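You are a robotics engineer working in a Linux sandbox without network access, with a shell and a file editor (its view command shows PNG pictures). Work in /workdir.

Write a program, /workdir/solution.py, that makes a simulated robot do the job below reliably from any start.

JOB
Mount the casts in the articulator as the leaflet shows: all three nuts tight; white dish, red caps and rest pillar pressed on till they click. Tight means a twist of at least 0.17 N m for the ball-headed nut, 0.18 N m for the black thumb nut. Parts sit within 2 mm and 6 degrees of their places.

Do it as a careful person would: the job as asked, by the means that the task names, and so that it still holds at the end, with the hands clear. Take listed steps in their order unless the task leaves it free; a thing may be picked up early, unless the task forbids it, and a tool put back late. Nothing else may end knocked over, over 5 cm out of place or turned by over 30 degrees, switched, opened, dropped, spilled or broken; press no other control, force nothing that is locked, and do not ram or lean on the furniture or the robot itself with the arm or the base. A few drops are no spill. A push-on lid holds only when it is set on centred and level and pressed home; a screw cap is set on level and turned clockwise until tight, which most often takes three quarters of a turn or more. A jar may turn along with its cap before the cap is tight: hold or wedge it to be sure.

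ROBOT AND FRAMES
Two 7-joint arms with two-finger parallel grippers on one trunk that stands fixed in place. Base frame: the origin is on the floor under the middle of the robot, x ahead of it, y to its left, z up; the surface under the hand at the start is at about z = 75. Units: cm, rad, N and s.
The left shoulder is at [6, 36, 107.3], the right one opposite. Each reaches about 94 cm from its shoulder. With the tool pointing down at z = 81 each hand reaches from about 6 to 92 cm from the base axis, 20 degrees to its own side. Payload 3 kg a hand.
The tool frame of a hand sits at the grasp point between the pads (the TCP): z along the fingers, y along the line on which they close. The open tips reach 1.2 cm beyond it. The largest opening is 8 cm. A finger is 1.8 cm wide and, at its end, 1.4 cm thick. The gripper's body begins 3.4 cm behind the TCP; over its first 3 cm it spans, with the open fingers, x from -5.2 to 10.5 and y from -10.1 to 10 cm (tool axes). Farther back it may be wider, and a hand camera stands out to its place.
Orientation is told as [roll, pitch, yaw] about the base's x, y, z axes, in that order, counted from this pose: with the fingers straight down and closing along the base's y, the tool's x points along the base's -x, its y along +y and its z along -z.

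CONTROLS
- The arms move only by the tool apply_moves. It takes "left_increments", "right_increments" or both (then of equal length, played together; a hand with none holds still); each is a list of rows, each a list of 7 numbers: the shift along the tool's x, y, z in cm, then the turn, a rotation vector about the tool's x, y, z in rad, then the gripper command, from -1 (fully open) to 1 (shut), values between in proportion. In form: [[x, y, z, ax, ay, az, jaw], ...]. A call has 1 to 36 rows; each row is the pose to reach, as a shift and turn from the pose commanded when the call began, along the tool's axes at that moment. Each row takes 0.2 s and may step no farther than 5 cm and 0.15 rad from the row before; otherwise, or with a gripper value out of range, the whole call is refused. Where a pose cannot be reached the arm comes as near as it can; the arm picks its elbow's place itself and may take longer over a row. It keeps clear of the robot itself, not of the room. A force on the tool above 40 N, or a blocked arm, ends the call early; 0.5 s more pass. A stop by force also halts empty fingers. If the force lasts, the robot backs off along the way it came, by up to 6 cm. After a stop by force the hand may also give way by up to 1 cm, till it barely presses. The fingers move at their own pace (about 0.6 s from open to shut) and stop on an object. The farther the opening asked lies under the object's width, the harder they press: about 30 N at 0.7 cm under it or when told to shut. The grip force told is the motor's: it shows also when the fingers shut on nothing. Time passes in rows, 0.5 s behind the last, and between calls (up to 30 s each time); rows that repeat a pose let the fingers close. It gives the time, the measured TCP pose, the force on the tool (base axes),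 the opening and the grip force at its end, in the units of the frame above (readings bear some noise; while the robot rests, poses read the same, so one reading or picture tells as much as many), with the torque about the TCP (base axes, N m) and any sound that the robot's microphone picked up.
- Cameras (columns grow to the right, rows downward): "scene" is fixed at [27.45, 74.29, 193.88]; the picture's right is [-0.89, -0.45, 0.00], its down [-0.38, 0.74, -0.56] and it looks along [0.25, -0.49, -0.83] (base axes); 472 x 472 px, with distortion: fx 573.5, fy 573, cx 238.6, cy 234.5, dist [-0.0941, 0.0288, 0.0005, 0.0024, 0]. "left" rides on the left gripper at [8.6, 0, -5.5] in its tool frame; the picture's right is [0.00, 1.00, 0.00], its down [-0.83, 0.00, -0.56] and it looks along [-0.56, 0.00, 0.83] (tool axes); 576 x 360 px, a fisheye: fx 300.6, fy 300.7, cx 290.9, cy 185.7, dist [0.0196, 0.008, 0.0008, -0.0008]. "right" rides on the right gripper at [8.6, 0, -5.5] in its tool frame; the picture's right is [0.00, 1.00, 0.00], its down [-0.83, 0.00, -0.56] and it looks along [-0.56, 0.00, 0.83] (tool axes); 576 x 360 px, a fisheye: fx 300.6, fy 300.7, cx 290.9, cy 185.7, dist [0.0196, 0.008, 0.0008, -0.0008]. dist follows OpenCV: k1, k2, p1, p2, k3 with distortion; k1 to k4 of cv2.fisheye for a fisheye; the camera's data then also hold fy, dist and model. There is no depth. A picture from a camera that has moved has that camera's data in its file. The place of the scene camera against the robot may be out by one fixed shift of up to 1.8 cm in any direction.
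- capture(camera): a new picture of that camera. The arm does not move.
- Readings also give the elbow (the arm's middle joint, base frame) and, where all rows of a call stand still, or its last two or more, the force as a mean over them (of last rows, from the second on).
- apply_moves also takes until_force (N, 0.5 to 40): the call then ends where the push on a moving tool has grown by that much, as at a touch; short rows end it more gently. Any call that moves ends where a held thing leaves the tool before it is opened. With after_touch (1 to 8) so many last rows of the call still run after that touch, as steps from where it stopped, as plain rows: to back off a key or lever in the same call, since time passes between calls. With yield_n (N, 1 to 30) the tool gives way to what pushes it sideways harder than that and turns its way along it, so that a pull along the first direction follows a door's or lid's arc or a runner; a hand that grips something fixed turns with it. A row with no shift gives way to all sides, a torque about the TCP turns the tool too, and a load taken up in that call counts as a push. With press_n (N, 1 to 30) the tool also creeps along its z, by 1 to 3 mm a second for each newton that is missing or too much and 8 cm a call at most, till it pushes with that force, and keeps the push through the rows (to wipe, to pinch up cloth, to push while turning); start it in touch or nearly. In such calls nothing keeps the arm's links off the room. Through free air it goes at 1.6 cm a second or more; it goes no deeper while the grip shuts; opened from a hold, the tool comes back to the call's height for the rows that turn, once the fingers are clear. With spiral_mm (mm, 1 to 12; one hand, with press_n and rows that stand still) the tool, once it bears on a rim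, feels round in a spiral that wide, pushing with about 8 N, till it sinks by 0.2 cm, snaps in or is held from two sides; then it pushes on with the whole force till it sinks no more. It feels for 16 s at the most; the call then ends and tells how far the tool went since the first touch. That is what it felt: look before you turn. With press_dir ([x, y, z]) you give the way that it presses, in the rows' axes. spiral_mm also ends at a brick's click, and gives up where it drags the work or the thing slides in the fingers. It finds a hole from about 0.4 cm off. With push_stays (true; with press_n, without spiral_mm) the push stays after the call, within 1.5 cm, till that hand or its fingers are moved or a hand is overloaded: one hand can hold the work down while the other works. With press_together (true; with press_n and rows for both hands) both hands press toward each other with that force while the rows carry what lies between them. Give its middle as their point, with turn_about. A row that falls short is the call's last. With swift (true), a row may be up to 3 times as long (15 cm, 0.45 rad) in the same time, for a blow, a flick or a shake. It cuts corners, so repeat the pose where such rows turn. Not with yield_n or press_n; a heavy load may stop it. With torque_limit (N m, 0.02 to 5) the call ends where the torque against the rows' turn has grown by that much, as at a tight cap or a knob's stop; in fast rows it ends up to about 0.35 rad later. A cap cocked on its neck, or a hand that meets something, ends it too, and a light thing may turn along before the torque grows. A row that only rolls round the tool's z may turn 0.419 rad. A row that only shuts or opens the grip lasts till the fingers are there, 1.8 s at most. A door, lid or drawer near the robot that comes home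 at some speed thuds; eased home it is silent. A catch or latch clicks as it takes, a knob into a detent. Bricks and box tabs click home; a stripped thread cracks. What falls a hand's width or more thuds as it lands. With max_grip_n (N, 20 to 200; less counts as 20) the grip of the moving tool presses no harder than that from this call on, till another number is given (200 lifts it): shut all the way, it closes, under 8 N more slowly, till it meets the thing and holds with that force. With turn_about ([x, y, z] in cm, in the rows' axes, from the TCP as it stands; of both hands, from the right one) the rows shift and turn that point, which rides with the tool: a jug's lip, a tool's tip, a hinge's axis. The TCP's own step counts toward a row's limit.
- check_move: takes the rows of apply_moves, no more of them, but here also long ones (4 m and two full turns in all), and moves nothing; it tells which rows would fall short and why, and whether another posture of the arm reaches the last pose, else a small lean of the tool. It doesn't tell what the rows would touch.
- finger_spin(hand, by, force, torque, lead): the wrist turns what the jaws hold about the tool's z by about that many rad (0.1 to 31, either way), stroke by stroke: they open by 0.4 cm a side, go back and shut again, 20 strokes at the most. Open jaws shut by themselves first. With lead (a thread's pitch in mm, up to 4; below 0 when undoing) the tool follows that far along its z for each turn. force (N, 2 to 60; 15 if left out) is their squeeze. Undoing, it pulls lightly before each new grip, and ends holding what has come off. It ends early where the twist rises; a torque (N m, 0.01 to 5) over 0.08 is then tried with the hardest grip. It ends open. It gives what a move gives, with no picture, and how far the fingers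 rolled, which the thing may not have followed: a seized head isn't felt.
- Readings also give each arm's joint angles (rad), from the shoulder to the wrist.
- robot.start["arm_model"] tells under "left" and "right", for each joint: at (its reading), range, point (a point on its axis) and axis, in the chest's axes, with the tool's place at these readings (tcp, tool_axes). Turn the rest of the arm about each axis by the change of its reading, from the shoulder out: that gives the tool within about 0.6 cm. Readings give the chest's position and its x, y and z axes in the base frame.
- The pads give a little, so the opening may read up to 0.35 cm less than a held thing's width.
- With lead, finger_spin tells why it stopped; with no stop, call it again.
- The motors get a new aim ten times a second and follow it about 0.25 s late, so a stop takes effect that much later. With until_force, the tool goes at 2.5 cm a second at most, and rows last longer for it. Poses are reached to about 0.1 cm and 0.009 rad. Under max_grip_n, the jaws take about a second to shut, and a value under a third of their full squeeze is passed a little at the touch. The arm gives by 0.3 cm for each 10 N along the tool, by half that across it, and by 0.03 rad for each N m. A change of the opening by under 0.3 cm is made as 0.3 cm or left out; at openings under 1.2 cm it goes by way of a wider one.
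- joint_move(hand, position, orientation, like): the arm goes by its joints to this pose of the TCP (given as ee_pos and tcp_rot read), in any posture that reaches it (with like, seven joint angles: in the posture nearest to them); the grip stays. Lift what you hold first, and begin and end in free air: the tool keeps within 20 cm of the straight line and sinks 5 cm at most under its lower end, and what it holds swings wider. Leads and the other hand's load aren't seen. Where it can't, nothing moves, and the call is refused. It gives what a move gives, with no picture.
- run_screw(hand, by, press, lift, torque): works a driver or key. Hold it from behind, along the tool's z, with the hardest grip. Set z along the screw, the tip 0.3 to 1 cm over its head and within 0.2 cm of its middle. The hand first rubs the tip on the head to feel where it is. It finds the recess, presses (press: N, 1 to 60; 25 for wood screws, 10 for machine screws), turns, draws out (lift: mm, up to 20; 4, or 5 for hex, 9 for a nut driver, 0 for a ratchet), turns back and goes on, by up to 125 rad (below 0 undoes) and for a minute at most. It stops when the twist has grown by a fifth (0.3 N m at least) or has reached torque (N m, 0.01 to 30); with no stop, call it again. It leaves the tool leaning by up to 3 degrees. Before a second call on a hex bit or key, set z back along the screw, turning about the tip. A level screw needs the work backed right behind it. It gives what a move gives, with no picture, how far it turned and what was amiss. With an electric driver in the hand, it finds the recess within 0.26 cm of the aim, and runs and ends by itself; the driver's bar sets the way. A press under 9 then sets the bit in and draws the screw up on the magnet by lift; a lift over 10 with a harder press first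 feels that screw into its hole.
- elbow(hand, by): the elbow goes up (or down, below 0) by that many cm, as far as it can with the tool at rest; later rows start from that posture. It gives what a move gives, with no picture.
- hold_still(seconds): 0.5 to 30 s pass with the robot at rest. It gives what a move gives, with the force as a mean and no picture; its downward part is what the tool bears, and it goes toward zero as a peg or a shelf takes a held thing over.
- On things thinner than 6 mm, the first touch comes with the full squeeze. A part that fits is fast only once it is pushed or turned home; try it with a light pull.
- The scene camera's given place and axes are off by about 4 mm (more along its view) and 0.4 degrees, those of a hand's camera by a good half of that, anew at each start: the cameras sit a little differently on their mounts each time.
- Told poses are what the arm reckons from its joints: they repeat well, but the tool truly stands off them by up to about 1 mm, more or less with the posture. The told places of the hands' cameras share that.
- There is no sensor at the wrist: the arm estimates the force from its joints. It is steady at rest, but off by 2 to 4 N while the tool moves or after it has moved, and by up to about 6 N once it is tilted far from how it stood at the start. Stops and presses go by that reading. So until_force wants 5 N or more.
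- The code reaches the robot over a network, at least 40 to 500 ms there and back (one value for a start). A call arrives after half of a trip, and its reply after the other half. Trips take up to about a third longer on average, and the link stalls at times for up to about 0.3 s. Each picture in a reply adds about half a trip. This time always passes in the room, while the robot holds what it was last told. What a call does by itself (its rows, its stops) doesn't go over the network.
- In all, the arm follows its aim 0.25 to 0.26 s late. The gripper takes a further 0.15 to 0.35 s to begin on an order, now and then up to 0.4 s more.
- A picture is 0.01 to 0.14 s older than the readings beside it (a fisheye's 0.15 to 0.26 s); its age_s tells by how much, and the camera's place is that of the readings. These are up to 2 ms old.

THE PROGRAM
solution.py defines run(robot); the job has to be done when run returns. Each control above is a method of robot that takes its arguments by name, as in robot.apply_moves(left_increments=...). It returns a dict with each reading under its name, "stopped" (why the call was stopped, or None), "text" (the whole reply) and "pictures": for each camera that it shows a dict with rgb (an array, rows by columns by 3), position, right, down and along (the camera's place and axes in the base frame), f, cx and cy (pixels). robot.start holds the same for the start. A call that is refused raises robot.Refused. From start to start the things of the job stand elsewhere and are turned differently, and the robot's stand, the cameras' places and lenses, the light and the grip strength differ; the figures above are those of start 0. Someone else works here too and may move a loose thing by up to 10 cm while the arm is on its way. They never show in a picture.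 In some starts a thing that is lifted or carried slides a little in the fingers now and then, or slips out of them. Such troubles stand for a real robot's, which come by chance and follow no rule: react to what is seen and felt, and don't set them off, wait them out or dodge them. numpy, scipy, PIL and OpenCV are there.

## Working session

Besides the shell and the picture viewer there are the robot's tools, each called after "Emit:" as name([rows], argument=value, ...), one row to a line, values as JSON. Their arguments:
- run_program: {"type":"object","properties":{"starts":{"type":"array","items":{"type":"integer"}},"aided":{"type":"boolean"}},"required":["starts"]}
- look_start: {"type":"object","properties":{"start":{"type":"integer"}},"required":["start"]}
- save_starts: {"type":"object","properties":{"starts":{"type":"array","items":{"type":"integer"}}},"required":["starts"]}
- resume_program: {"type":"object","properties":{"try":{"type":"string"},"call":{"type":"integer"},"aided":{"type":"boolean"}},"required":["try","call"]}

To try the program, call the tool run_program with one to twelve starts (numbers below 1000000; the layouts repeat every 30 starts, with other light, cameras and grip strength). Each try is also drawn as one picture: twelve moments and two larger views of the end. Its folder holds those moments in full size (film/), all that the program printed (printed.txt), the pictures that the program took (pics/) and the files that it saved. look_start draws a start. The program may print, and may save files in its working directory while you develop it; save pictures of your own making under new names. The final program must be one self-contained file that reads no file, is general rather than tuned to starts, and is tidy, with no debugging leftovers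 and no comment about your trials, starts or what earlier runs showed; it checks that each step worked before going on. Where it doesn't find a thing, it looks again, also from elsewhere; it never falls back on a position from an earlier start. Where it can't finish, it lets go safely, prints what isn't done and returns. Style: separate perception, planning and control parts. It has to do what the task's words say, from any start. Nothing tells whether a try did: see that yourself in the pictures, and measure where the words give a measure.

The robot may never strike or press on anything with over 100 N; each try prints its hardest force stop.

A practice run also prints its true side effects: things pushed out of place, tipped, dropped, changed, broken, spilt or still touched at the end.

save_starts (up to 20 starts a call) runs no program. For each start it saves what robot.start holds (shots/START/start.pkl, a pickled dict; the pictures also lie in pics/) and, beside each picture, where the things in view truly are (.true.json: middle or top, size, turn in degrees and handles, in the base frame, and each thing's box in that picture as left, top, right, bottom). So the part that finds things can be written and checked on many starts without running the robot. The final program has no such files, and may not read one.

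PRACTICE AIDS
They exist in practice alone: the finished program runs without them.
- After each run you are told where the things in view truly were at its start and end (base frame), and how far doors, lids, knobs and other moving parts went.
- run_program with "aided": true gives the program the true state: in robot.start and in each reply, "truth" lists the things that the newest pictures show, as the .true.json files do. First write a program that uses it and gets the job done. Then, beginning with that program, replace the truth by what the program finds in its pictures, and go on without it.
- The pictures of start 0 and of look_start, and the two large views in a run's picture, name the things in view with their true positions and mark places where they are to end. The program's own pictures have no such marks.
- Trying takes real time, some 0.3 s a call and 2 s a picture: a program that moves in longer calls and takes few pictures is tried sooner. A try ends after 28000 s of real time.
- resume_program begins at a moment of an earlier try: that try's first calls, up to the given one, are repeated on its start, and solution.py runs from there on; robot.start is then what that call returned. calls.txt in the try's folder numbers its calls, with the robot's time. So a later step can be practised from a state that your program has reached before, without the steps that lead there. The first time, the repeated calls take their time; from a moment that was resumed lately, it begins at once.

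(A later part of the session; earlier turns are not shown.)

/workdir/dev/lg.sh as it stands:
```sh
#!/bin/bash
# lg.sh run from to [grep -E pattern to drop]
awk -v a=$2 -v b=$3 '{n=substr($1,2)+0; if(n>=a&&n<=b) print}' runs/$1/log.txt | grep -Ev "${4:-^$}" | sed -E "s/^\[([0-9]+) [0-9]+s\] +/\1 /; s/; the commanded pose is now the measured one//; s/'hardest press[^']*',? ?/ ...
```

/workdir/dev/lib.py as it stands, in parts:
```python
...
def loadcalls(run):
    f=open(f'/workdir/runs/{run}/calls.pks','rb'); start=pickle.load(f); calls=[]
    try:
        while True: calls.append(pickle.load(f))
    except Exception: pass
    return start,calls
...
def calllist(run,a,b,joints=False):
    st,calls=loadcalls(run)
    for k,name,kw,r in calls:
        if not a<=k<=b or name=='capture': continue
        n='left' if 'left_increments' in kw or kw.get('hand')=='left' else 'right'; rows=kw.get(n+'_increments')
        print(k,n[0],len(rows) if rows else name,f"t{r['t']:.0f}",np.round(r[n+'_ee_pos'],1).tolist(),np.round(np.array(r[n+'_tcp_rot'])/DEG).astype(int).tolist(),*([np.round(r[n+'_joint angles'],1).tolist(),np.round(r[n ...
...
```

```bash
cd /workdir; cat src/50_kinematics.py
```

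```text
# =============================================================================
# Planning: what an arm reaches, and where its hand has room
# =============================================================================

class Kinematics:
    """An arm's joints, and the elbow-up posture in which it reaches a pose."""

    FLANGE, WRIST_OFFSET = 21.0, 8.8    # from the TCP back to the wrist's level, and from there aside to the wrist
    UPPER_ARM, FOREARM, WRIST_RADIUS = 32.7, 39.3, 5.0
    FOREARM_KINK = 0.21                 # between the line from elbow to wrist and the axis of the forearm's roll
    STRETCH = (22.5, 70.3)              # handy distances from shoulder to wrist
    FULL_STRETCH = 71.3

    def __init__(self, start, name):
        model = start['arm_model'][name]
        chest = pose_at(start['chest position'], np.array(start['chest axes']).T)
        self.side = 1 if name == 'left' else -1
        self.home = np.array(model['at'])
        self.limits = np.array(model['range'])
        self.pivots = apply(chest, model['point'])
        self.axes = unit(np.array(model['axis']) @ chest[:3, :3].T)
        self.tool = chest @ pose_at(model['tcp'], Rotation.from_matrix(np.array(model['tool_axes']).T).as_matrix())
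        self.shoulder = self.pivots[0]

    def forward(self, joints):
        """The tool's pose, and a point and the direction of each joint's axis."""
        spins = turn(self.axes * (joints - self.home)[:, None])
        axes, shift = np.eye(3), np.zeros(3)
        pivots, directions = np.empty((7, 3)), np.empty((7, 3))
        for k in range(7):
            pivots[k], directions[k] = axes @ self.pivots[k] + shift, axes @ self.axes[k]
            axes = axes @ spins[k]
            shift = pivots[k] - axes @ self.pivots[k]
        return pose_at(shift, axes) @ self.tool, pivots, directions

    def _wrist(self, tools):
        """About where the wrist is from the shoulder, the way from it to the tool's axis, and the way the arm reaches out."""
        along = tools[..., :3, 2]
        behind = tools[..., :3, 3] - self.FLANGE * along - self.shoulder
        outward = unit(behind * [1, 1, 0])
        forearm = outward - 0.4 * UP
        aside = unit(forearm - (forearm * along).sum(-1, keepdims=True) * along)
        return behind - self.WRIST_OFFSET * aside, aside, outward

    def wrist_balls(self, tool):
        """The middles of balls that fill the wrist and the forearm's end, which bulges toward the robot's middle."""
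        wrist, aside, outward = self._wrist(tool)
        ways = np.array([self.side * np.cross(tool[:3, 2], aside), unit(0.4 * UP - outward)])
        return self.shoulder + wrist + np.array([[-1, 0], [2, 0], [5, 0], [8.5, 0], [8.5, 6], [7, 12], [3, 18]]) @ ways

    def estimate(self, tools):
        """For many poses at once: about how far the arm stretches, how its last joint turns and how its wrist bends."""
        along, (wrist, aside, outward) = tools[..., :3, 2], self._wrist(tools)
        twist = self.side * np.arctan2(-(aside * tools[..., :3, 1]).sum(-1), -(aside * tools[..., :3, 0]).sum(-1))
        middle, stretch = self.limits[6].mean(), np.linalg.norm(wrist, axis=-1)
        cosine = (self.FOREARM ** 2 + stretch ** 2 - self.UPPER_ARM ** 2) / (2 * self.FOREARM * stretch)
        dip = np.arccos(cosine.clip(-1, 1)) - np.arcsin(wrist[..., 2] / stretch) + self.FOREARM_KINK
        return stretch, middle + wrap(twist - middle), np.arctan2(-along[..., 2], (along * outward).sum(-1)) - dip

    def strain(self, tools):
        """How awkward each pose is for the arm; infinite where it is out of reach. A straight wrist may flip over."""
        stretch, twist, bend = self.estimate(tools)
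        spare = np.minimum(twist - self.limits[6, 0], self.limits[6, 1] - twist)
        strain = ((np.maximum(stretch - 65, 0) / 3) ** 2 + 8 * np.maximum(stretch - self.STRETCH[1], 0)
                  + (np.maximum(28 - stretch, 0) / 4) ** 2 + (np.maximum(0.25 - bend, 0) / 0.18) ** 2 + np.maximum(0.8 - spare, 0))
        reached = ((stretch > self.STRETCH[0] - 3) & (stretch < self.FULL_STRETCH) & (spare > 0.15)
                   & (self.side * tools[..., 1, 3] > -21))
        return np.where(reached, strain, np.inf)

    def eased(self, pose, least_bend):
        """The pose, tipped where the wrist would be too straight, and shifted where the arm would be overstretched or cramped."""
        outward = unit((apply(pose, [0, 0, -self.FLANGE]) - self.shoulder) * [1, 1, 0])
        tip = max(least_bend - self.estimate(pose)[2], 0) * np.cross(UP, outward)
        pose = turned_about(pose, turn(0.7 * tip), pose[:3, 3])
        stretch = self.estimate(pose)[0]
        return shifted(pose, (np.clip(stretch, *self.STRETCH) - stretch) * outward)

    def _error(self, joints, pose):
        """How far the tool is from the pose, and how each joint moves it."""
        tool, pivots, directions = self.forward(joints)
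        error = np.concatenate([(pose[:3, 3] - tool[:3, 3]) / 40, turn_of(pose[:3, :3] @ tool[:3, :3].T)])
        return error, np.hstack([np.cross(directions, tool[:3, 3] - pivots) / 40, directions]).T

    def drift(self, joints, poses):
        """The joint angles through which the arm goes when it follows the poses: it moves its joints as little as it can."""
        path, last = [joints], self.forward(joints)[0]
        for pose in poses:
            distance, angle = gap_between(last, pose)
            count = int(max(distance / 3, angle / 0.15)) + 1
            for k in range(count):
                error, jacobian = self._error(path[-1], blend(last, pose, (k + 1) / count))
                path.append(path[-1] + jacobian.T @ np.linalg.solve(jacobian @ jacobian.T + 1e-4 * np.eye(6), error))
            last = pose

    def swing(self, joints, way, count):
        """Postures, a small step apart, in which the elbow swings round one way while the tool stays where it is."""
        pose, path, direction = self.forward(joints)[0], [joints], None
        for _ in range(count):
            error, jacobian = self._error(path[-1], pose)
            free = np.linalg.svd(jacobian)[2][-1]
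            direction = free * np.sign(way * free[2] if direction is None else free @ direction)
            path.append(path[-1] + 0.15 * direction + np.linalg.pinv(jacobian) @ error)
        return path[1:]

    def posture(self, pose):
        """Joint angles for the pose, well inside their ranges and with the elbow up, or None."""
        behind = apply(pose, [0, 0, -self.FLANGE]) - self.shoulder
        joints = np.array([-self.side * np.arctan2(behind[1], behind[0]), 0.4, 0.0, 2.0, 0.0, 0.7, self.estimate(pose)[1]])
        stiffness = np.diag([1e-4, 1e-4, 2e-2, 1e-4, 2e-3, 1e-4, 1e-4])
        for _ in range(40):
            error, jacobian = self._error(joints, pose)
            if np.linalg.norm(error) < 3e-3:
                return joints
            step = np.linalg.solve(jacobian.T @ jacobian + stiffness, jacobian.T @ error)
            joints += step * min(1.0, 0.6 / np.abs(step).max())
            joints = np.clip(joints, np.maximum(self.limits[:, 0] + 0.1, [-9, -9, -0.5, 0.7, -1.6, -9, -9]),
                             np.minimum(self.limits[:, 1] - [0.1, 0.1, 0.1, 0.03, 0.1, 0.1, 0.1], [9, 9, 0.5, 9, 1.6, 9, 9]))
        return None


@lru_cache(64)
def hand_model(opening):
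    """The fingers and the rest of the hand as solids, and points on both with the room that each needs."""
    def box(x, y, z):
        return np.array(list(itertools.product(x, y, z)))
    fingers = finger_bodies(opening)
    rest = [box((-2.3, 2.3), (-10.1, 10.1), (-3.5, -10)), box((-5.2, -2), (-1.8, 1.8), (-4.3, -8.2)),
            np.vstack([box((7.8, 10.6), (-2, 2), (-4.9, -8.5)), box((2, 3), (-2, 2), (-8, -11))]),
            np.vstack([at_height(circle(radius, sides=8), z) for radius, z in ((4.8, -10), (7.0, -15), (7.0, -28))])]
    points = np.vstack([body + share * (np.roll(body, 1, 0) - body) for body in fingers + rest for share in (0, 0.5)])
    return Solids(fingers), Solids(rest), points, np.where(points[:, 2] > -3.4, 0.125, 0.45)


class Obstacles:
    """The desk, and points on everything that stands on it, each with the room to be left round it."""

    def __init__(self, desk, clouds):
        self.desk = desk
        self.points = np.vstack([np.zeros((0, 3))] + [points for points, _ in clouds])
        self.slack = np.concatenate([[]] + [np.full(len(points), slack) for points, slack in clouds])

    def admit(self, tool, opening, margin=0.0, load=None):
        """Whether the hand, and the shape that it holds at a pose in the tool's axes, touch nothing."""
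        fingers, rest, points, room = hand_model(round(float(opening), 1))
        if (self.desk.furniture.distance(apply(tool, points)) - room).min() < margin:
            return False
        local = apply(inverse(tool), self.points)
        near = (np.abs(local[:, :2]).max(1) < 12.5 + margin) & (local[:, 2] < 2 + margin)
        low = near & (np.abs(local[:, 0]) < 2 + margin)
        high = near & (local[:, 2] < margin - 2)
        if low.any() and (fingers.distance(local[low]) - self.slack[low]).min() < margin:
            return False
        if high.any() and (rest.distance(local[high]) - self.slack[high]).min() < margin + 0.3:
            return False
        return load is None or self.admit_part(load[0], tool @ load[1], margin)

    def admit_part(self, shape, pose, margin):
        if self.desk.furniture.distance(apply(pose, shape.corners)).min() < margin:
            return False
        local = apply(inverse(pose), self.points)
        near = np.linalg.norm(local - shape.middle, axis=1) < shape.radius + margin + 1
        return not near.any() or (shape.solids.distance(local[near]) - self.slack[near]).min() > margin

    def admit_descent(self, tool, opening):
        """Whether the hand can come down to the pose, and leave it upward."""
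        return all(self.admit(raised(tool, lift), opening) for lift in (0, 1.3, 2.6, 4, 6))

    def admit_wrist(self, kinematics, tool):
        """Whether the wrist, which comes low behind a leaning hand, stays over the desk and all that stands on it."""
        balls, room = kinematics.wrist_balls(tool), kinematics.WRIST_RADIUS + 1.2
        floor = balls[:, 2].min() - room
        high = self.points[self.points[:, 2] > floor]
        return floor > MAT_Z and np.linalg.norm(high[:, None] - balls, axis=2).min(initial=np.inf) > room

    def admit_arm(self, kinematics, tool):
        """Whether the arm reaches the pose with room for its wrist, and with its elbow clear of the wall."""
        joints = kinematics.posture(tool) if self.admit_wrist(kinematics, tool) else None
        return joints is not None and kinematics.forward(joints)[1][3:6, 1].min() > self.desk.right + 10

    def off_wall(self, tool):
        """The pose, moved away from the wall where the hand would come too near to it."""
        lowest = apply(tool, hand_model(8.0)[2])[:, 1].min()
        return shifted(tool, [0, max(0.0, self.desk.right + 2.5 - lowest), 0])

    def trouble(self, kinematics, path):
        """How near a path of joint angles comes to the wall, the trunk and the joints' ends, and how askew it ends."""
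        pivots = np.array([kinematics.forward(joints)[1] for joints in path])
        elbow, wrist = pivots[:, 3], pivots[:, 5]
        wall = np.maximum(self.desk.right + np.maximum(15.5 - elbow[:, 1], 10 - wrist[:, 1]), 0)
        trunk = np.maximum(26 - np.hypot(elbow[:, 0], elbow[:, 1]), 0)
        spare = np.minimum(path - kinematics.limits[:, 0], kinematics.limits[:, 1] - path)[:, [0, 1, 2, 4, 5, 6]].min(1)
        reach = unit(wrist[-1] - kinematics.shoulder)
        upper_arm = elbow[-1] - kinematics.shoulder
        askew = np.arctan2(upper_arm @ unit(np.cross(UP, reach)), upper_arm @ unit(UP - reach[2] * reach))
        return (2 * wall.max() + 0.5 * trunk.max() + 10 * max(0.2 - spare.min(), 0) + (askew / 0.4) ** 2
                + max(abs(path[-1, 2]) - 0.8, 0))


def better_posture(kinematics, joints, poses, obstacles):
    """Postures through which the elbow should swing before the arm follows the poses; none if all is well."""
    best = (obstacles.trouble(kinematics, kinematics.drift(joints, poses)[1:]) - 1.2, [])
    for way in (-1, 1) if best[0] > 0 else ():
        swing = kinematics.swing(joints, way, 24)
        for k in range(1, len(swing), 2):
            path = np.vstack([swing[1:k + 1], kinematics.drift(swing[k], poses)])
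            trouble = obstacles.trouble(kinematics, path) + 0.02 * k
            if trouble < best[0]:
                best = (trouble, swing[k::-4][::-1])
            elif trouble > best[0] + 6:
                break
    return best[1]


def raised(tool, lift):
    """The tool moved upward within the plane of its pads."""
    return shifted(tool, lift * unit(UP - tool[2, 1] * tool[:3, 1]))


def sweep_to(kinematics, start, twist, goal):
    """Poses on the straight way from the start, with the last joint at `twist`, to the goal, turning as that joint can."""
    spin = yaw_of(goal[:3, :3] @ start[:3, :3].T)
    wanted = kinematics.side * (kinematics.estimate(goal)[1] - twist)
    spin += 2 * np.pi * np.round((wanted - spin) / (2 * np.pi))
    unspun = pose_at(goal[:3, 3], about_z(-spin) @ goal[:3, :3])
    distance, lean = gap_between(start, unspun)
    shares = np.linspace(0, 1, int(max(distance / 2.5, (abs(spin) + lean) / 0.13)) + 2)
    return [pose_at(pose[:3, 3], about_z(share * spin) @ pose[:3, :3])
            for share, pose in zip(shares, (blend(start, unspun, share) for share in shares))]


def route(kinematics, start, twist, goal, obstacles, opening, load=None):
    """That way, led round the wall and over the obstacles; a load is carried lower than an empty hand."""
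    poses = sweep_to(kinematics, start, twist, goal)
    least_bend = min(0.2, *kinematics.estimate(np.array([start, goal]))[2])
    poses[1:-1] = [obstacles.off_wall(kinematics.eased(pose, least_bend)) for pose in poses[1:-1]]

    def has_room(pose):
        return obstacles.admit(pose, opening, 0.7, load) and obstacles.admit_wrist(kinematics, pose)

    def lift_at(pose):
        inland = min(np.linalg.norm((pose - end)[:2, 3]) for end in (start, goal))
        depths = {0.0, min(inland // 1.5 * 0.75, 1.5 if load else 3.0)}
        return next((lift for lift in range(36) if all(has_room(shifted(pose, UP * (lift - depth))) for depth in depths)), 0)
    lifts = [lift_at(pose) for pose in poses]
    heights = ndimage.maximum_filter1d([pose[2, 3] + lift if lift else 0.0 for pose, lift in zip(poses, lifts)], 3)
    heights = np.minimum(np.maximum.accumulate(heights), np.maximum.accumulate(heights[::-1])[::-1])
    return [shifted(pose, UP * max(0, z - pose[2, 3])) for pose, z in zip(poses, heights)] + [goal]
```

```bash
cd /workdir/dev; export OMP_NUM_THREADS=1 OPENBLAS_NUM_THREADS=1; python3 -c "
from lib import *
calllist('023_start96',226,246,True)
st,calls=loadcalls('023_start96')
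for k,name,kw,r in calls:
    if k==238: print(r['text'][:1600])
"; cd ..; grep -n "ARMPRESS" runs/02*/log.txt runs/01[89]*/log.txt | cut -c1-250; grep -n "^\[0 \|scene" runs/023_start96/log.txt | head -3 | cut -c1-400; W=200 dev/lg.sh 023_start96 222 246 'hover|calibrated|  seat|lower False'
```

```text
226 r 2 t750 [66.6, 0.4, 86.1] [0, 0, 165] [0.1, 0.8, 0.5, 1.5, -0.5, 0.9, -2.1] [33, -29, 124] 
227 r 2 t751 [66.8, 0.4, 86.1] [0, 0, 165] [0.1, 0.8, 0.5, 1.5, -0.5, 0.9, -2.1] [33, -29, 123] 
228 r finger_spin t815 [66.6, 0.3, 86.3] [0, 0, -121] [1.4, 1.5, -1.5, 1.5, 1.5, 1.5, 2.1] [19, -6, 109] 
229 r 36 t823 [66.8, 0.4, 86.1] [0, 0, 143] [1.4, 1.2, -1.2, 1.5, 1.2, 1.3, -2.5] [20, -8, 115] 
230 r 4 t825 [66.8, 0.4, 86.0] [0, 0, 165] [1.3, 1.2, -1.2, 1.5, 1.2, 1.3, -2.9] [20, -8, 115] 
231 r finger_spin t837 [66.8, 0.4, 86.0] [0, 0, 156] [1.3, 1.2, -1.2, 1.5, 1.1, 1.2, -2.7] [21, -8, 116] t the wrist rose to the torque asked for
232 r 3 t839 [66.8, 0.4, 86.0] [0, 0, 156] [1.3, 1.2, -1.2, 1.5, 1.1, 1.2, -2.7] [21, -8, 116] 
233 r 4 t840 [66.7, 0.4, 91.0] [0, 0, 156] [1.4, 1.2, -1.2, 1.5, 1.1, 1.3, -2.7] [20, -8, 118] 
235 r 2 t845 [66.7, 0.4, 91.0] [0, 0, 156] [1.4, 1.2, -1.2, 1.5, 1.1, 1.3, -2.7] [20, -8, 118] 
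236 r joint_move t847 [66.7, 0.3, 91.1] [0, 0, 156] [1.2, 0.9, -0.8, 1.5, 0.7, 1.1, -2.5] [22, -13, 124] 
237 r joint_move t848 [66.7, 0.4, 91.1] [0, 0, 156] [1.0, 0.7, -0.5, 1.5, 0.4, 1.0, -2.4] [25, -17, 126] 
238 r 24 t854 [51.0, -28.5, 101.0] [0, 11, 33] [1.4, -0.2, -1.1, 2.3, -0.3, 1.1, -0.2] [12, -42, 139] row 20 (right hand): the arm was blocked (forearm
239 r 1 t857 [51.0, -28.4, 101.0] [0, 11, 33] [1.4, -0.2, -1.1, 2.3, -0.3, 1.1, -0.2] [12, -42, 139] 
240 r joint_move t858 [51.0, -28.4, 101.0] [0, 11, 33] [1.1, -0.2, -0.9, 2.3, -0.2, 1.1, -0.2] [12, -39, 139] 
241 r joint_move t860 [51.1, -28.4, 101.0] [0, 11, 33] [0.7, -0.1, -0.5, 2.3, -0.1, 1.1, -0.3] [11, -37, 140] 
242 r joint_move t861 [51.0, -28.5, 101.0] [0, 11, 33] [0.4, -0.1, -0.2, 2.3, -0.1, 1.1, -0.3] [11, -36, 140] 
243 r 6 t863 [47.0, -36.1, 104.0] [0, 14, 0] [0.2, -0.2, -0.2, 2.4, -0.0, 1.3, 0.0] [7, -37, 140] 
244 l 15 t867 [55.2, 28.9, 83.8] [0, 0, -75] [-0.3, 0.3, 0.4, 2.4, -0.3, 0.5, -1.0] [23, 38, 135] 
246 l 13 t871 [55.2, 29.1, 83.8] [0, 0, -150] [-0.6, 0.4, 0.7, 2.4, -0.5, 0.5, -2.1] [23, 42, 134] 
t: 853.9
left_ee_pos: [46.93, 47.9, 104.02]
left_tcp_rot: [0.002, 0.25, 0.002]
left_force: [0.0, 0.4, -0.2]
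left_moment: [0.04, -0.02, 0.26]
left_gripper_width: 8.02
left_finger_force: 0.0
left_joint angles: [-0.574, -0.199, 0.305, 2.328, -0.01, 1.243, -0.276]
left_elbow: [8.6, 34.71, 139.79]
right_ee_pos: [51.05, -28.47, 100.96]
right_tcp_rot: [0.002, 0.185, 0.576]
right_force: [-2.2, -1.3, -0.2]
right_moment: [0.2, -0.17, 0.11]
right_gripper_width: 8.02
right_finger_force: 0.0
right_joint angles: [1.36, -0.244, -1.134, 2.314, -0.307, 1.133, -0.161]
right_elbow: [12.38, -41.72, 138.8]
right joints allow a turn about the tool's z of: [2.269, -4.014]
the right forearm leant on something, up to 36 N
chest position: [0.02, -0.01, 107.29]
chest axes: [[1.0, 0.0, -0.0002], [0.0, 1.0, 0.0002], [0.0002, -0.0002, 1.0]]
stops so far: 1
stopped in row 20 (right hand): the arm was blocked (forearm on something outside); the commanded pose is now the measured one
runs/021_start13/log.txt:24:[66 217s]   ARMPRESS 35 N left [94.30 39.55 78.23 y-179.0 t141.5] [38.4, 38.52, 104.0]
runs/021_start13/log.txt:25:[67 219s]   ARMPRESS 44 N left [94.46 39.51 78.48 y-178.9 t141.0] [38.4, 38.5, 104.31]
runs/021_start8/log.txt:24:[65 230s]   ARMPRESS 46 N right [94.24 -36.98 79.78 y162.1 t133.6] [38.6, -35.01, 106.29]
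runs/018_start60/log.txt:456:[675 3004s]   ARMPRESS 32 N right [68.28 -28.50 82.03 y-49.8 t179.1] [31.3, -42.5, 127.0]
1:[0 0s] drops {}
2:[27 125s] scene 67s (49, -55) lower fr 0.48 74,5 | upper fr 0.51 76,-11 | blue cas 0.48 58,11 | yellow c 0.65 70,38 | orange p 0.75 73,16 | blue pla 0.71 55,29 | wax bite 0.57 90,38 | post 0.46 80,47 | post 0.45 80,40 | brace 0.54 80,33 | pin 0.49 82,-28 | thumb nu 0.66 72,-41 | ball-hea 0.44 57,-38 | ball-hea 0.43 57,-9 | white di 0.55 54,-18 t26 | rest pil 0.33 63,-5 t90 | red cap 0.71 56,-27 
222 finger_spin None 12.57 [4.59 5.51 11.00 y75.2 t0.8] 3.8 [-1.1,0,-0.9]
224 finger_spin None 12.57 [4.67 5.65 11.01 y-105.4 t0.1] 3.8 [-0.9,0.5,0.1]
228 finger_spin None 5.41 [4.76 5.44 11.35 y-30.6 t0.3] 3.8 [-2.3,0.1,0.1]
231 finger_spin the twist at the wrist rose to the torque asked for 0.04 [4.68 5.56 11.07 y-113.3 t0] 3.8 [-1.5,-1.5,0.2]
234 frame 0.60 seen 0.93 [-0,-0.01,-0.04] [0,-0,-0.4] [61.21 5.06 74.93 y-90.7 t0]
234 mounted 0.59 n144 g0.2 [4.66 5.59 9.43 y-15 t1.4] meant [4.63 5.58 9.38 y-15 t0] [([4.6,5.55,10.86],24,0)]
234 == 6 blue plate t 840.3
234 plan 1.7s left direct open 7 at [0.23,0.06,1.61] lean 15 15.02 yaw -151.63 14.34
236 joint_move None None [4.67 5.57 16.13 y-112.9 t0.1] 8.02 [-1.1,0.3,-0.9]
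237 joint_move None None [4.60 5.55 16.15 y-112.9 t0.4] 8.02 [-1.8,1,-0.1]
238 STOP row 20: the arm was blocked (forearm on something outside) [51.05 -28.47 100.96 y31.8 t169.4]
238 !! SETBACK Setback('the right arm stopped on its way (row 20: the arm was blocked (forearm on something outside))')
238 plan 1.8s left direct open 7 at [0.23,0.06,1.61] lean 15 15.02 yaw -151.63 14.34
240 joint_move None None [33.63 -9.76 26.07 y123.7 t10.6] 8.02 [-2.8,-0.7,0.4]
241 joint_move None None [33.61 -9.74 26.08 y123.7 t10.6] 8.02 [-2.3,0.1,1.6]
242 joint_move None None [33.66 -9.78 26.02 y123.7 t10.6] 8.02 [-2.1,-0.8,0.7]
```

```bash
cd /workdir; W=230 dev/lg.sh 023_start110 225 340 'hover|frame 0|calibrated|  seat|joint_move|lower False|  find|recheck'
```

```text
225 press 7 ['torque_limit'] None [-4.72 5.60 9.99 y-125.5 t0.5] 86.41 [0.3,0.1,6.1] [0.26,-0.13,0.21] []
231 finger_spin None 12.57 [-4.62 5.52 10.87 y59.8 t0.5] 3.86 [-0.7,-0.4,0.6]
233 finger_spin None 12.57 [-4.63 5.58 10.89 y59.6 t0.8] 3.85 [-0.4,0.1,-0.5]
235 finger_spin None 12.57 [-4.63 5.57 11.02 y60.6 t0.3] 3.82 [0.2,-1.3,-1.8]
237 finger_spin None 12.57 [-4.62 5.66 11.12 y60.2 t0.8] 3.71 [0.5,-0.3,-0.7]
239 finger_spin the twist at the wrist rose to the torque asked for 0.33 [-4.67 5.53 11.13 y-137.6 t0.2] 3.82 [-0.5,-1.4,-0.3]
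242 mounted 0.69 n143 g0.1 [-4.53 5.61 9.39 y75 t0.7] meant [-4.61 5.59 9.38 y75 t0] [([-4.65,5.47,10.86],153,0)]
242 == 5 ball-headed nut t 712.5
242 plan none 0.0s
242 plan none 0.3s
242 plan none 0.0s
246 plan none 0.0s
246 plan none 0.2s
246 plan none 0.0s
246 plan none 0.0s
246 plan none 0.2s
246 plan none 0.0s
250 plan none 0.0s
250 plan none 0.2s
250 plan none 0.0s
250 plan none 0.0s
250 plan none 0.2s
250 plan none 0.0s
250 plan none 0.0s
250 plan none 0.2s
250 plan none 0.0s
250 plan none 0.0s
250 plan none 0.2s
250 plan none 0.0s
250 plan none 0.0s
250 plan none 0.2s
250 plan none 0.0s
250 plan none 0.0s
250 plan none 0.2s
250 plan none 0.0s
250 plan none 0.0s
250 plan none 0.2s
250 plan none 0.0s
250 plan none 0.0s
250 plan 0.1s right stop [66.75 -31.40 75.80 y-150 t0]->[66.75 -31.40 75.80 y-150 t0] open 4.26 at [-0,-0.16,1.83] lean 37.49 37.5 yaw 176.27 120.0
250 plan 0.3s right stop [63.75 -26.70 76.13 y15 t82.5]->[63.75 -26.66 76.13 y15 t87.5] open 3.16 at [0.05,0.2,12.01] lean 43.72 37.5 yaw 88.48 -90.0
254 plan 0.2s right stop [63.75 -26.70 76.13 y30 t82.5]->[63.75 -26.66 76.13 y30 t87.5] open 3.16 at [0.11,0.18,12.01] lean 43.58 37.5 yaw 85.36 -90.0
261 picked 1.29 29.2 hold-plan [0.1,-0.03,-0.03] [0.2,0.2,0]
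264 lower True [-0,-0.01,0.2] [0.1,0.2,0] [26.35 3.77 0.69 y126.9 t82.8] [0.4,-0.5,0.8]
266 !! SETBACK Setback('the hands had no room to move the ball-headed nut')
266 plan none 0.0s
266 plan 0.1s right stop [66.75 -47.90 75.00 y-180 t0]->[66.75 -47.90 75.00 y-180 t0] open 4.26 at [-0,-0.16,1.83] lean 37.49 37.5 yaw 176.27 90.0
270 plan none 0.0s
270 plan 0.1s right stop [66.75 -47.90 75.00 y-165 t0]->[66.75 -47.90 75.00 y-165 t0] open 4.26 at [-0.04,-0.16,1.83] lean 37.43 37.5 yaw 170.64 90.0
277 picked 2.37 28.8 hold-plan [-0.02,-0.01,0.01] [0,-0.1,0.3]
279 lower True [0.09,0.01,0.82] [-0.1,-0,0.1] [47.04 9.49 0.06 y-68 t0.2] [-1.5,-2.4,1.3]
281 plan 0.0s right direct open 4.26 at [0,0,1.35] lean 0 0.01 yaw 60 142.95
285 plan 0.0s right direct open 4.26 at [0,0,1.35] lean 0.01 0.01 yaw 135.5 142.95
292 picked 2.44 29.4 hold-plan [-0,-0,-0.02] [0,0.1,-0.2]
294 held 0.55 g1.1 [0.02,0.04,-0.03] [-0.5,0.6,0] [([68.1,-5.2,90.6],19,0)] [68.21,-5.33,90.65]
296 held 0.52 g2.2 [0.05,0.03,-0.06] [0.2,0.6,0] [([68.2,-5.2,87.6],19,1)] [68.29,-5.29,87.65]
299 lower True [0.04,0.03,1.19] [0.2,0.2,0] [4.54 5.63 10.17 y15 t0.3] [1,-1.1,1.3]
300 press 7 [] None [4.53 5.65 10.17 y15 t0.3] 86.48 [-0.6,-1.9,6.8] [0.11,0.31,0.08] []
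301 press 7 ['torque_limit'] None [4.52 5.53 10.07 y174.5 t0.8] 86.38 [-2,-0.4,8.2] [0.27,-0.16,0.11] []
307 finger_spin None 12.57 [4.57 5.49 10.93 y59.1 t0.2] 3.89 [1.3,-0.7,-0.6]
309 finger_spin None 12.57 [4.56 5.49 10.92 y59.6 t0.1] 3.79 [0.6,0.9,-1]
311 finger_spin None 12.57 [4.58 5.58 11.12 y59.3 t0.4] 3.78 [-0.3,-0.8,0]
315 finger_spin None 12.57 [4.60 5.54 11.12 y59.3 t1] 3.78 [0.6,-0.5,-0.7]
318 finger_spin None 11.54 [4.58 5.47 11.11 y116.4 t0.5] 3.77 [-1.2,-0.6,-0.6]
321 mounted 0.66 n143 g0.3 [4.61 5.56 9.42 y15 t0.7] meant [4.58 5.61 9.38 y15 t0] [([4.52,5.48,10.81],2,0)]
321 !! SETBACK Setback('the ball-headed nut is not home')
325 finger_spin None 12.57 [4.62 5.60 11.14 y60.9 t0.3] 3.71 [-1.2,-1.6,1.2]
327 finger_spin None 12.57 [4.59 5.58 11.15 y59 t0.4] 3.79 [-0.6,-1.1,-0.1]
329 finger_spin None 12.57 [4.62 5.54 11.13 y60.6 t0.3] 3.81 [-1.5,-0.1,0]
333 finger_spin None 12.57 [4.63 5.59 11.05 y59.2 t0.2] 3.84 [-0.8,-0.4,-0.1]
335 finger_spin the twist at the wrist rose to the torque asked for 0.04 [4.70 5.63 11.14 y-131.4 t0.2] 3.77 [-1.1,0.6,-0.7]
338 mounted 0.65 n146 g0.1 [4.65 5.62 9.39 y15 t0.5] meant [4.58 5.61 9.38 y15 t0] [([4.58,5.5,10.77],0,0)]
338 == 6 blue plate t 1432.0
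338 plan 0.1s left direct open 7 at [-0.23,-0.06,1.61] lean 15 15.02 yaw -12.55 7.46
```

```bash
cd /workdir/dev; export OMP_NUM_THREADS=1 OPENBLAS_NUM_THREADS=1; python3 -c "
from lib import *
calllist('023_start96',212,229,True)
st,calls=loadcalls('023_start96')
print(st['arm_model']['right']['range'])
for k,name,kw,r in calls:
    if k in(224,228): print(kw, '\n'.join(l for l in r['text'].split('\n') if not l.startswith(('left','truth','chest')))[:1600])
calllist('023_start110',300,336,True)
st,calls=loadcalls('023_start110')
for k,name,kw,r in calls:
    if k in(311,315,318): print(kw, '\n'.join(l for l in r['text'].split('\n') if not l.startswith(('left','truth','chest')))[:1600])
"
```

```text
212 r 8 t572 [66.8, 0.4, 86.4] [0, -1, 165] [0.4, 0.7, 0.2, 1.5, -0.1, 0.9, -2.3] [31, -24, 125] row 6 (right hand): the force on the tool changed
213 r 3 t573 [66.8, 0.4, 86.4] [0, -1, 165] [0.4, 0.7, 0.2, 1.5, -0.1, 0.9, -2.3] [31, -24, 125] 
214 r 26 t580 [66.8, 0.5, 86.4] [-1, -1, -35] [0.9, 0.8, -0.4, 1.5, 0.3, 0.9, 1.0] [26, -17, 124] 
215 r 3 t582 [66.8, 0.5, 86.4] [0, -1, -35] [0.9, 0.8, -0.4, 1.5, 0.3, 0.9, 1.0] [26, -17, 124] 
216 r 5 t584 [66.8, 0.5, 92.0] [0, -1, -35] [0.9, 0.7, -0.4, 1.5, 0.3, 1.0, 1.0] [25, -18, 127] 
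217 r 29 t590 [66.7, 0.4, 89.6] [0, 0, 165] [0.4, 0.7, 0.2, 1.5, -0.1, 0.9, -2.3] [30, -24, 126] 
218 r 3 t592 [66.7, 0.4, 86.1] [0, 0, 165] [0.4, 0.7, 0.2, 1.5, -0.2, 0.9, -2.2] [31, -24, 125] 
219 r 2 t593 [66.7, 0.4, 86.1] [0, 0, 165] [0.4, 0.7, 0.2, 1.5, -0.2, 0.9, -2.2] [31, -24, 125] 
220 r finger_spin t635 [66.8, 0.5, 85.9] [0, 0, -15] [0.6, 0.7, -0.1, 1.5, 0.1, 0.9, 0.7] [29, -20, 125] 
221 r 26 t641 [66.8, 0.4, 86.1] [0, 0, 165] [0.2, 0.8, 0.5, 1.5, -0.4, 0.9, -2.1] [33, -27, 124] 
222 r finger_spin t684 [66.7, 0.5, 86.0] [0, 1, -15] [0.6, 0.7, -0.0, 1.5, 0.0, 0.9, 0.8] [29, -22, 125] 
223 r 26 t690 [66.7, 0.4, 86.1] [0, 0, 165] [0.1, 0.8, 0.5, 1.5, -0.5, 0.9, -2.1] [33, -28, 124] 
224 r finger_spin t747 [66.8, 0.4, 86.0] [0, 0, 164] [0.1, 0.8, 0.5, 1.5, -0.5, 0.9, -2.1] [33, -29, 123] 
225 r 2 t748 [66.8, 0.5, 86.1] [0, 0, 164] [0.1, 0.8, 0.5, 1.5, -0.5, 0.9, -2.1] [33, -29, 124] 
226 r 2 t750 [66.6, 0.4, 86.1] [0, 0, 165] [0.1, 0.8, 0.5, 1.5, -0.5, 0.9, -2.1] [33, -29, 124] 
227 r 2 t751 [66.8, 0.4, 86.1] [0, 0, 165] [0.1, 0.8, 0.5, 1.5, -0.5, 0.9, -2.1] [33, -29, 123] 
228 r finger_spin t815 [66.6, 0.3, 86.3] [0, 0, -121] [1.4, 1.5, -1.5, 1.5, 1.5, 1.5, 2.1] [19, -6, 109] 
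229 r 36 t823 [66.8, 0.4, 86.1] [0, 0, 143] [1.4, 1.2, -1.2, 1.5, 1.2, 1.3, -2.5] [20, -8, 115] 
[[-2.86234, 2.86234], [-1.72788, 1.72788], [-2.86234, 2.86234], [0.10472, 3.03687], [-2.86234, 2.86234], [-0.57596, 3.12414], [-3.64774, 2.07694]]
{'hand': 'right', 'by': 12.566370614359172, 'force': 20, 'torque': 0.2465, 'lead': 1.25} t: 747.2
right_ee_pos: [66.84, 0.38, 85.98]
right_tcp_rot: [0.0, 0.002, 2.869]
right_force: [-0.9, 0.5, 0.1]
right_mean force: [-0.85, 0.45, 0.02]
right_moment: [-0.11, -0.06, 0.04]
right_gripper_width: 3.8
right_finger_force: 0.1
right_joint angles: [0.11, 0.829, 0.545, 1.511, -0.494, 0.939, -2.065]
right_elbow: [33.4, -28.69, 123.41]
fingers rolled: 12.566
strokes: 7
{'hand': 'right', 'by': 12.566370614359172, 'force': 20, 'torque': 0.2465, 'lead': 1.25} t: 815.0
right_ee_pos: [66.63, 0.29, 86.32]
right_tcp_rot: [0.005, -0.002, -2.11]
right_force: [-2.3, 0.1, 0.1]
right_mean force: [-2.07, 0.07, 0.01]
right_moment: [0.04, -0.12, -0.12]
right_gripper_width: 3.8
right_finger_force: 0.0
right_joint angles: [1.41, 1.485, -1.48, 1.454, 1.47, 1.487, 2.075]
right_elbow: [19.19, -6.21, 109.3]
fingers rolled: 5.411
strokes: 9
300 r 3 t859 [68.3, -5.2, 86.5] [0, -1, 143] [0.3, 0.7, 0.2, 1.6, -0.2, 0.9, -1.9] [31, -27, 126] 
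301 r 26 t866 [68.2, -5.3, 86.4] [1, -1, -58] [0.8, 0.7, -0.4, 1.6, 0.3, 0.9, 1.3] [27, -19, 126] 
302 r 3 t868 [68.2, -5.3, 86.4] [0, -1, -58] [0.8, 0.7, -0.4, 1.6, 0.3, 0.9, 1.3] [27, -19, 126] 
303 r 5 t870 [68.2, -5.4, 92.1] [0, -1, -58] [0.8, 0.6, -0.4, 1.6, 0.3, 1.0, 1.3] [26, -20, 128] 
304 r 29 t876 [68.2, -5.3, 89.6] [0, 0, 142] [0.3, 0.7, 0.2, 1.6, -0.2, 0.9, -1.9] [30, -27, 128] 
305 r 3 t878 [68.3, -5.3, 86.2] [0, 0, 143] [0.3, 0.7, 0.2, 1.6, -0.2, 0.9, -1.9] [31, -27, 126] 
306 r 2 t879 [68.3, -5.3, 86.2] [0, 0, 143] [0.3, 0.7, 0.2, 1.6, -0.2, 0.9, -1.9] [31, -27, 126] 
307 r finger_spin t922 [68.1, -5.3, 86.0] [0, 0, -38] [0.6, 0.7, -0.2, 1.6, 0.1, 0.8, 1.0] [29, -22, 126] 
308 r 26 t928 [68.2, -5.3, 86.2] [0, 0, 142] [0.1, 0.7, 0.4, 1.6, -0.4, 0.9, -1.8] [32, -30, 126] 
309 r finger_spin t970 [68.1, -5.3, 86.0] [0, 0, -38] [0.5, 0.7, -0.1, 1.6, 0.1, 0.8, 1.1] [29, -23, 126] 
310 r 26 t976 [68.2, -5.3, 86.2] [0, 0, 143] [0.1, 0.8, 0.5, 1.6, -0.4, 0.9, -1.8] [33, -30, 125] 
311 r finger_spin t1021 [68.2, -5.3, 86.2] [0, 0, -38] [0.5, 0.7, -0.1, 1.6, 0.1, 0.8, 1.1] [29, -23, 126] 
312 r 26 t1027 [68.2, -5.3, 86.1] [0, 0, 143] [0.1, 0.8, 0.5, 1.6, -0.4, 0.9, -1.8] [33, -31, 125] 
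313 r 2 t1028 [68.3, -5.3, 86.1] [0, 0, 142] [0.1, 0.8, 0.5, 1.6, -0.4, 0.9, -1.8] [33, -31, 125] 
314 r 2 t1030 [68.2, -5.3, 86.2] [0, 0, 143] [0.1, 0.8, 0.5, 1.6, -0.4, 0.9, -1.8] [33, -31, 125] 
315 r finger_spin t1081 [68.2, -5.3, 86.2] [1, 1, -38] [0.5, 0.7, -0.1, 1.6, 0.1, 0.8, 1.1] [29, -24, 127] 
316 r 26 t1087 [68.3, -5.4, 86.1] [0, 0, 143] [0.1, 0.8, 0.5, 1.6, -0.4, 0.9, -1.8] [33, -31, 125] 
317 r 2 t1088 [68.2, -5.3, 86.1] [0, 0, 143] [0.0, 0.8, 0.5, 1.6, -0.4, 0.9, -1.8] [33, -31, 125] 
318 r finger_spin t1166 [68.1, -5.3, 86.1] [0, 0, 19] [0.4, 0.7, 0.1, 1.6, -0.1, 0.8, 0.2] [30, -26, 126] 
319 r 3 t1168 [68.1, -5.3, 86.1] [0, 0, 19] [0.4, 0.7, 0.1, 1.6, -0.1, 0.8, 0.2] [30, -26, 126] 
320 r 4 t1169 [68.1, -5.3, 91.1] [0, 0, 19] [0.4, 0.6, 0.1, 1.6, -0.1, 0.9, 0.2] [29, -26, 128] 
322 r 19 t1175 [68.2, -5.3, 89.6] [0, 0, 142] [0.1, 0.7, 0.5, 1.6, -0.4, 0.9, -1.8] [32, -30, 127] 
323 r 3 t1176 [68.2, -5.3, 86.1] [0, 0, 142] [0.1, 0.8, 0.5, 1.6, -0.4, 0.9, -1.8] [33, -30, 125] 
324 r 2 t1178 [68.2, -5.3, 86.1] [0, 0, 142] [0.1, 0.8, 0.5, 1.6, -0.4, 0.9, -1.8] [33, -30, 125] 
325 r finger_spin t1235 [68.2, -5.3, 86.1] [0, 0, -36] [0.5, 0.7, -0.1, 1.6, 0.1, 0.8, 1.1] [29, -23, 126] 
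326 r 26 t1241 [68.2, -5.2, 86.1] [0, 0, 143] [0.1, 0.8, 0.5, 1.6, -0.4, 0.9, -1.8] [33, -31, 125] 
327 r finger_spin t1289 [68.2, -5.3, 86.1] [0, 0, -38] [0.5, 0.7, -0.1, 1.6, 0.1, 0.9, 1.1] [29, -23, 126] 
328 r 26 t1295 [68.2, -5.3, 86.1] [0, 0, 142] [0.1, 0.8, 0.5, 1.6, -0.4, 0.9, -1.8] [33, -31, 125] 
329 r finger_spin t1352 [68.2, -5.3, 86.1] [0, 0, -36] [0.5, 0.7, -0.1, 1.6, 0.1, 0.8, 1.1] [29, -24, 126] 
330 r 26 t1359 [68.2, -5.3, 86.1] [0, 0, 142] [0.1, 0.8, 0.5, 1.6, -0.4, 0.9, -1.8] [33, -31, 125] 
331 r 2 t1360 [68.2, -5.2, 86.2] [0, 0, 143] [0.0, 0.8, 0.5, 1.6, -0.4, 0.9, -1.8] [33, -31, 125] 
332 r 2 t1361 [68.2, -5.3, 86.1] [0, 0, 142] [0.1, 0.8, 0.5, 1.6, -0.4, 0.9, -1.8] [33, -31, 125] 
333 r finger_spin t1410 [68.2, -5.3, 86.0] [0, 0, -38] [0.5, 0.7, -0.1, 1.6, 0.1, 0.8, 1.1] [29, -23, 126] 
334 r 26 t1416 [68.2, -5.3, 86.1] [0, 0, 143] [0.0, 0.8, 0.5, 1.6, -0.4, 0.9, -1.8] [33, -31, 125] 
335 r finger_spin t1429 [68.2, -5.4, 86.1] [0, 0, 132] [0.1, 0.8, 0.5, 1.6, -0.4, 0.9, -1.6] [33, -30, 125] t the wrist rose to the torque asked for
336 r 3 t1430 [68.2, -5.4, 86.1] [0, 0, 132] [0.1, 0.8, 0.5, 1.6, -0.4, 0.9, -1.6] [33, -30, 125] 
{'hand': 'right', 'by': 12.566370614359172, 'force': 20, 'torque': 0.2465, 'lead': 1.25} t: 1020.9
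right_ee_pos: [68.22, -5.32, 86.15]
right_tcp_rot: [-0.004, 0.007, -0.661]
right_force: [-0.3, -0.8, 0.0]
right_mean force: [-0.22, -0.72, -0.15]
right_moment: [0.24, 0.03, -0.12]
right_gripper_width: 3.78
right_finger_force: 0.0
right_joint angles: [0.52, 0.696, -0.075, 1.604, 0.07, 0.85, 1.079]
right_elbow: [29.42, -23.31, 126.29]
fingers rolled: 12.566
strokes: 5
{'hand': 'right', 'by': 12.566370614359172, 'force': 20, 'torque': 0.2465, 'lead': 1.25} t: 1080.9
right_ee_pos: [68.18, -5.33, 86.15]
right_tcp_rot: [0.014, 0.011, -0.661]
right_force: [0.6, -0.5, -0.7]
right_mean force: [0.59, -0.37, -0.65]
right_moment: [0.05, 0.16, 0.01]
right_gripper_width: 3.78
right_finger_force: 0.1
right_joint angles: [0.51, 0.689, -0.063, 1.62, 0.077, 0.827, 1.07]
right_elbow: [29.31, -23.59, 126.51]
fingers rolled: 12.566
strokes: 5
{'hand': 'right', 'by': 12.566370614359172, 'force': 20, 'torque': 0.18700000000000003, 'lead': 1.25} t: 1166.3
right_ee_pos: [68.11, -5.31, 86.14]
right_tcp_rot: [0.006, 0.007, 0.335]
right_force: [-1.2, -0.6, -0.6]
right_mean force: [-1.19, -0.51, -0.57]
right_moment: [0.22, -0.23, -0.07]
right_gripper_width: 3.77
right_finger_force: 0.0
right_joint angles: [0.368, 0.695, 0.105, 1.609, -0.082, 0.848, 0.171]
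right_elbow: [30.39, -25.59, 126.3]
fingers rolled: 11.537
strokes: 10
```

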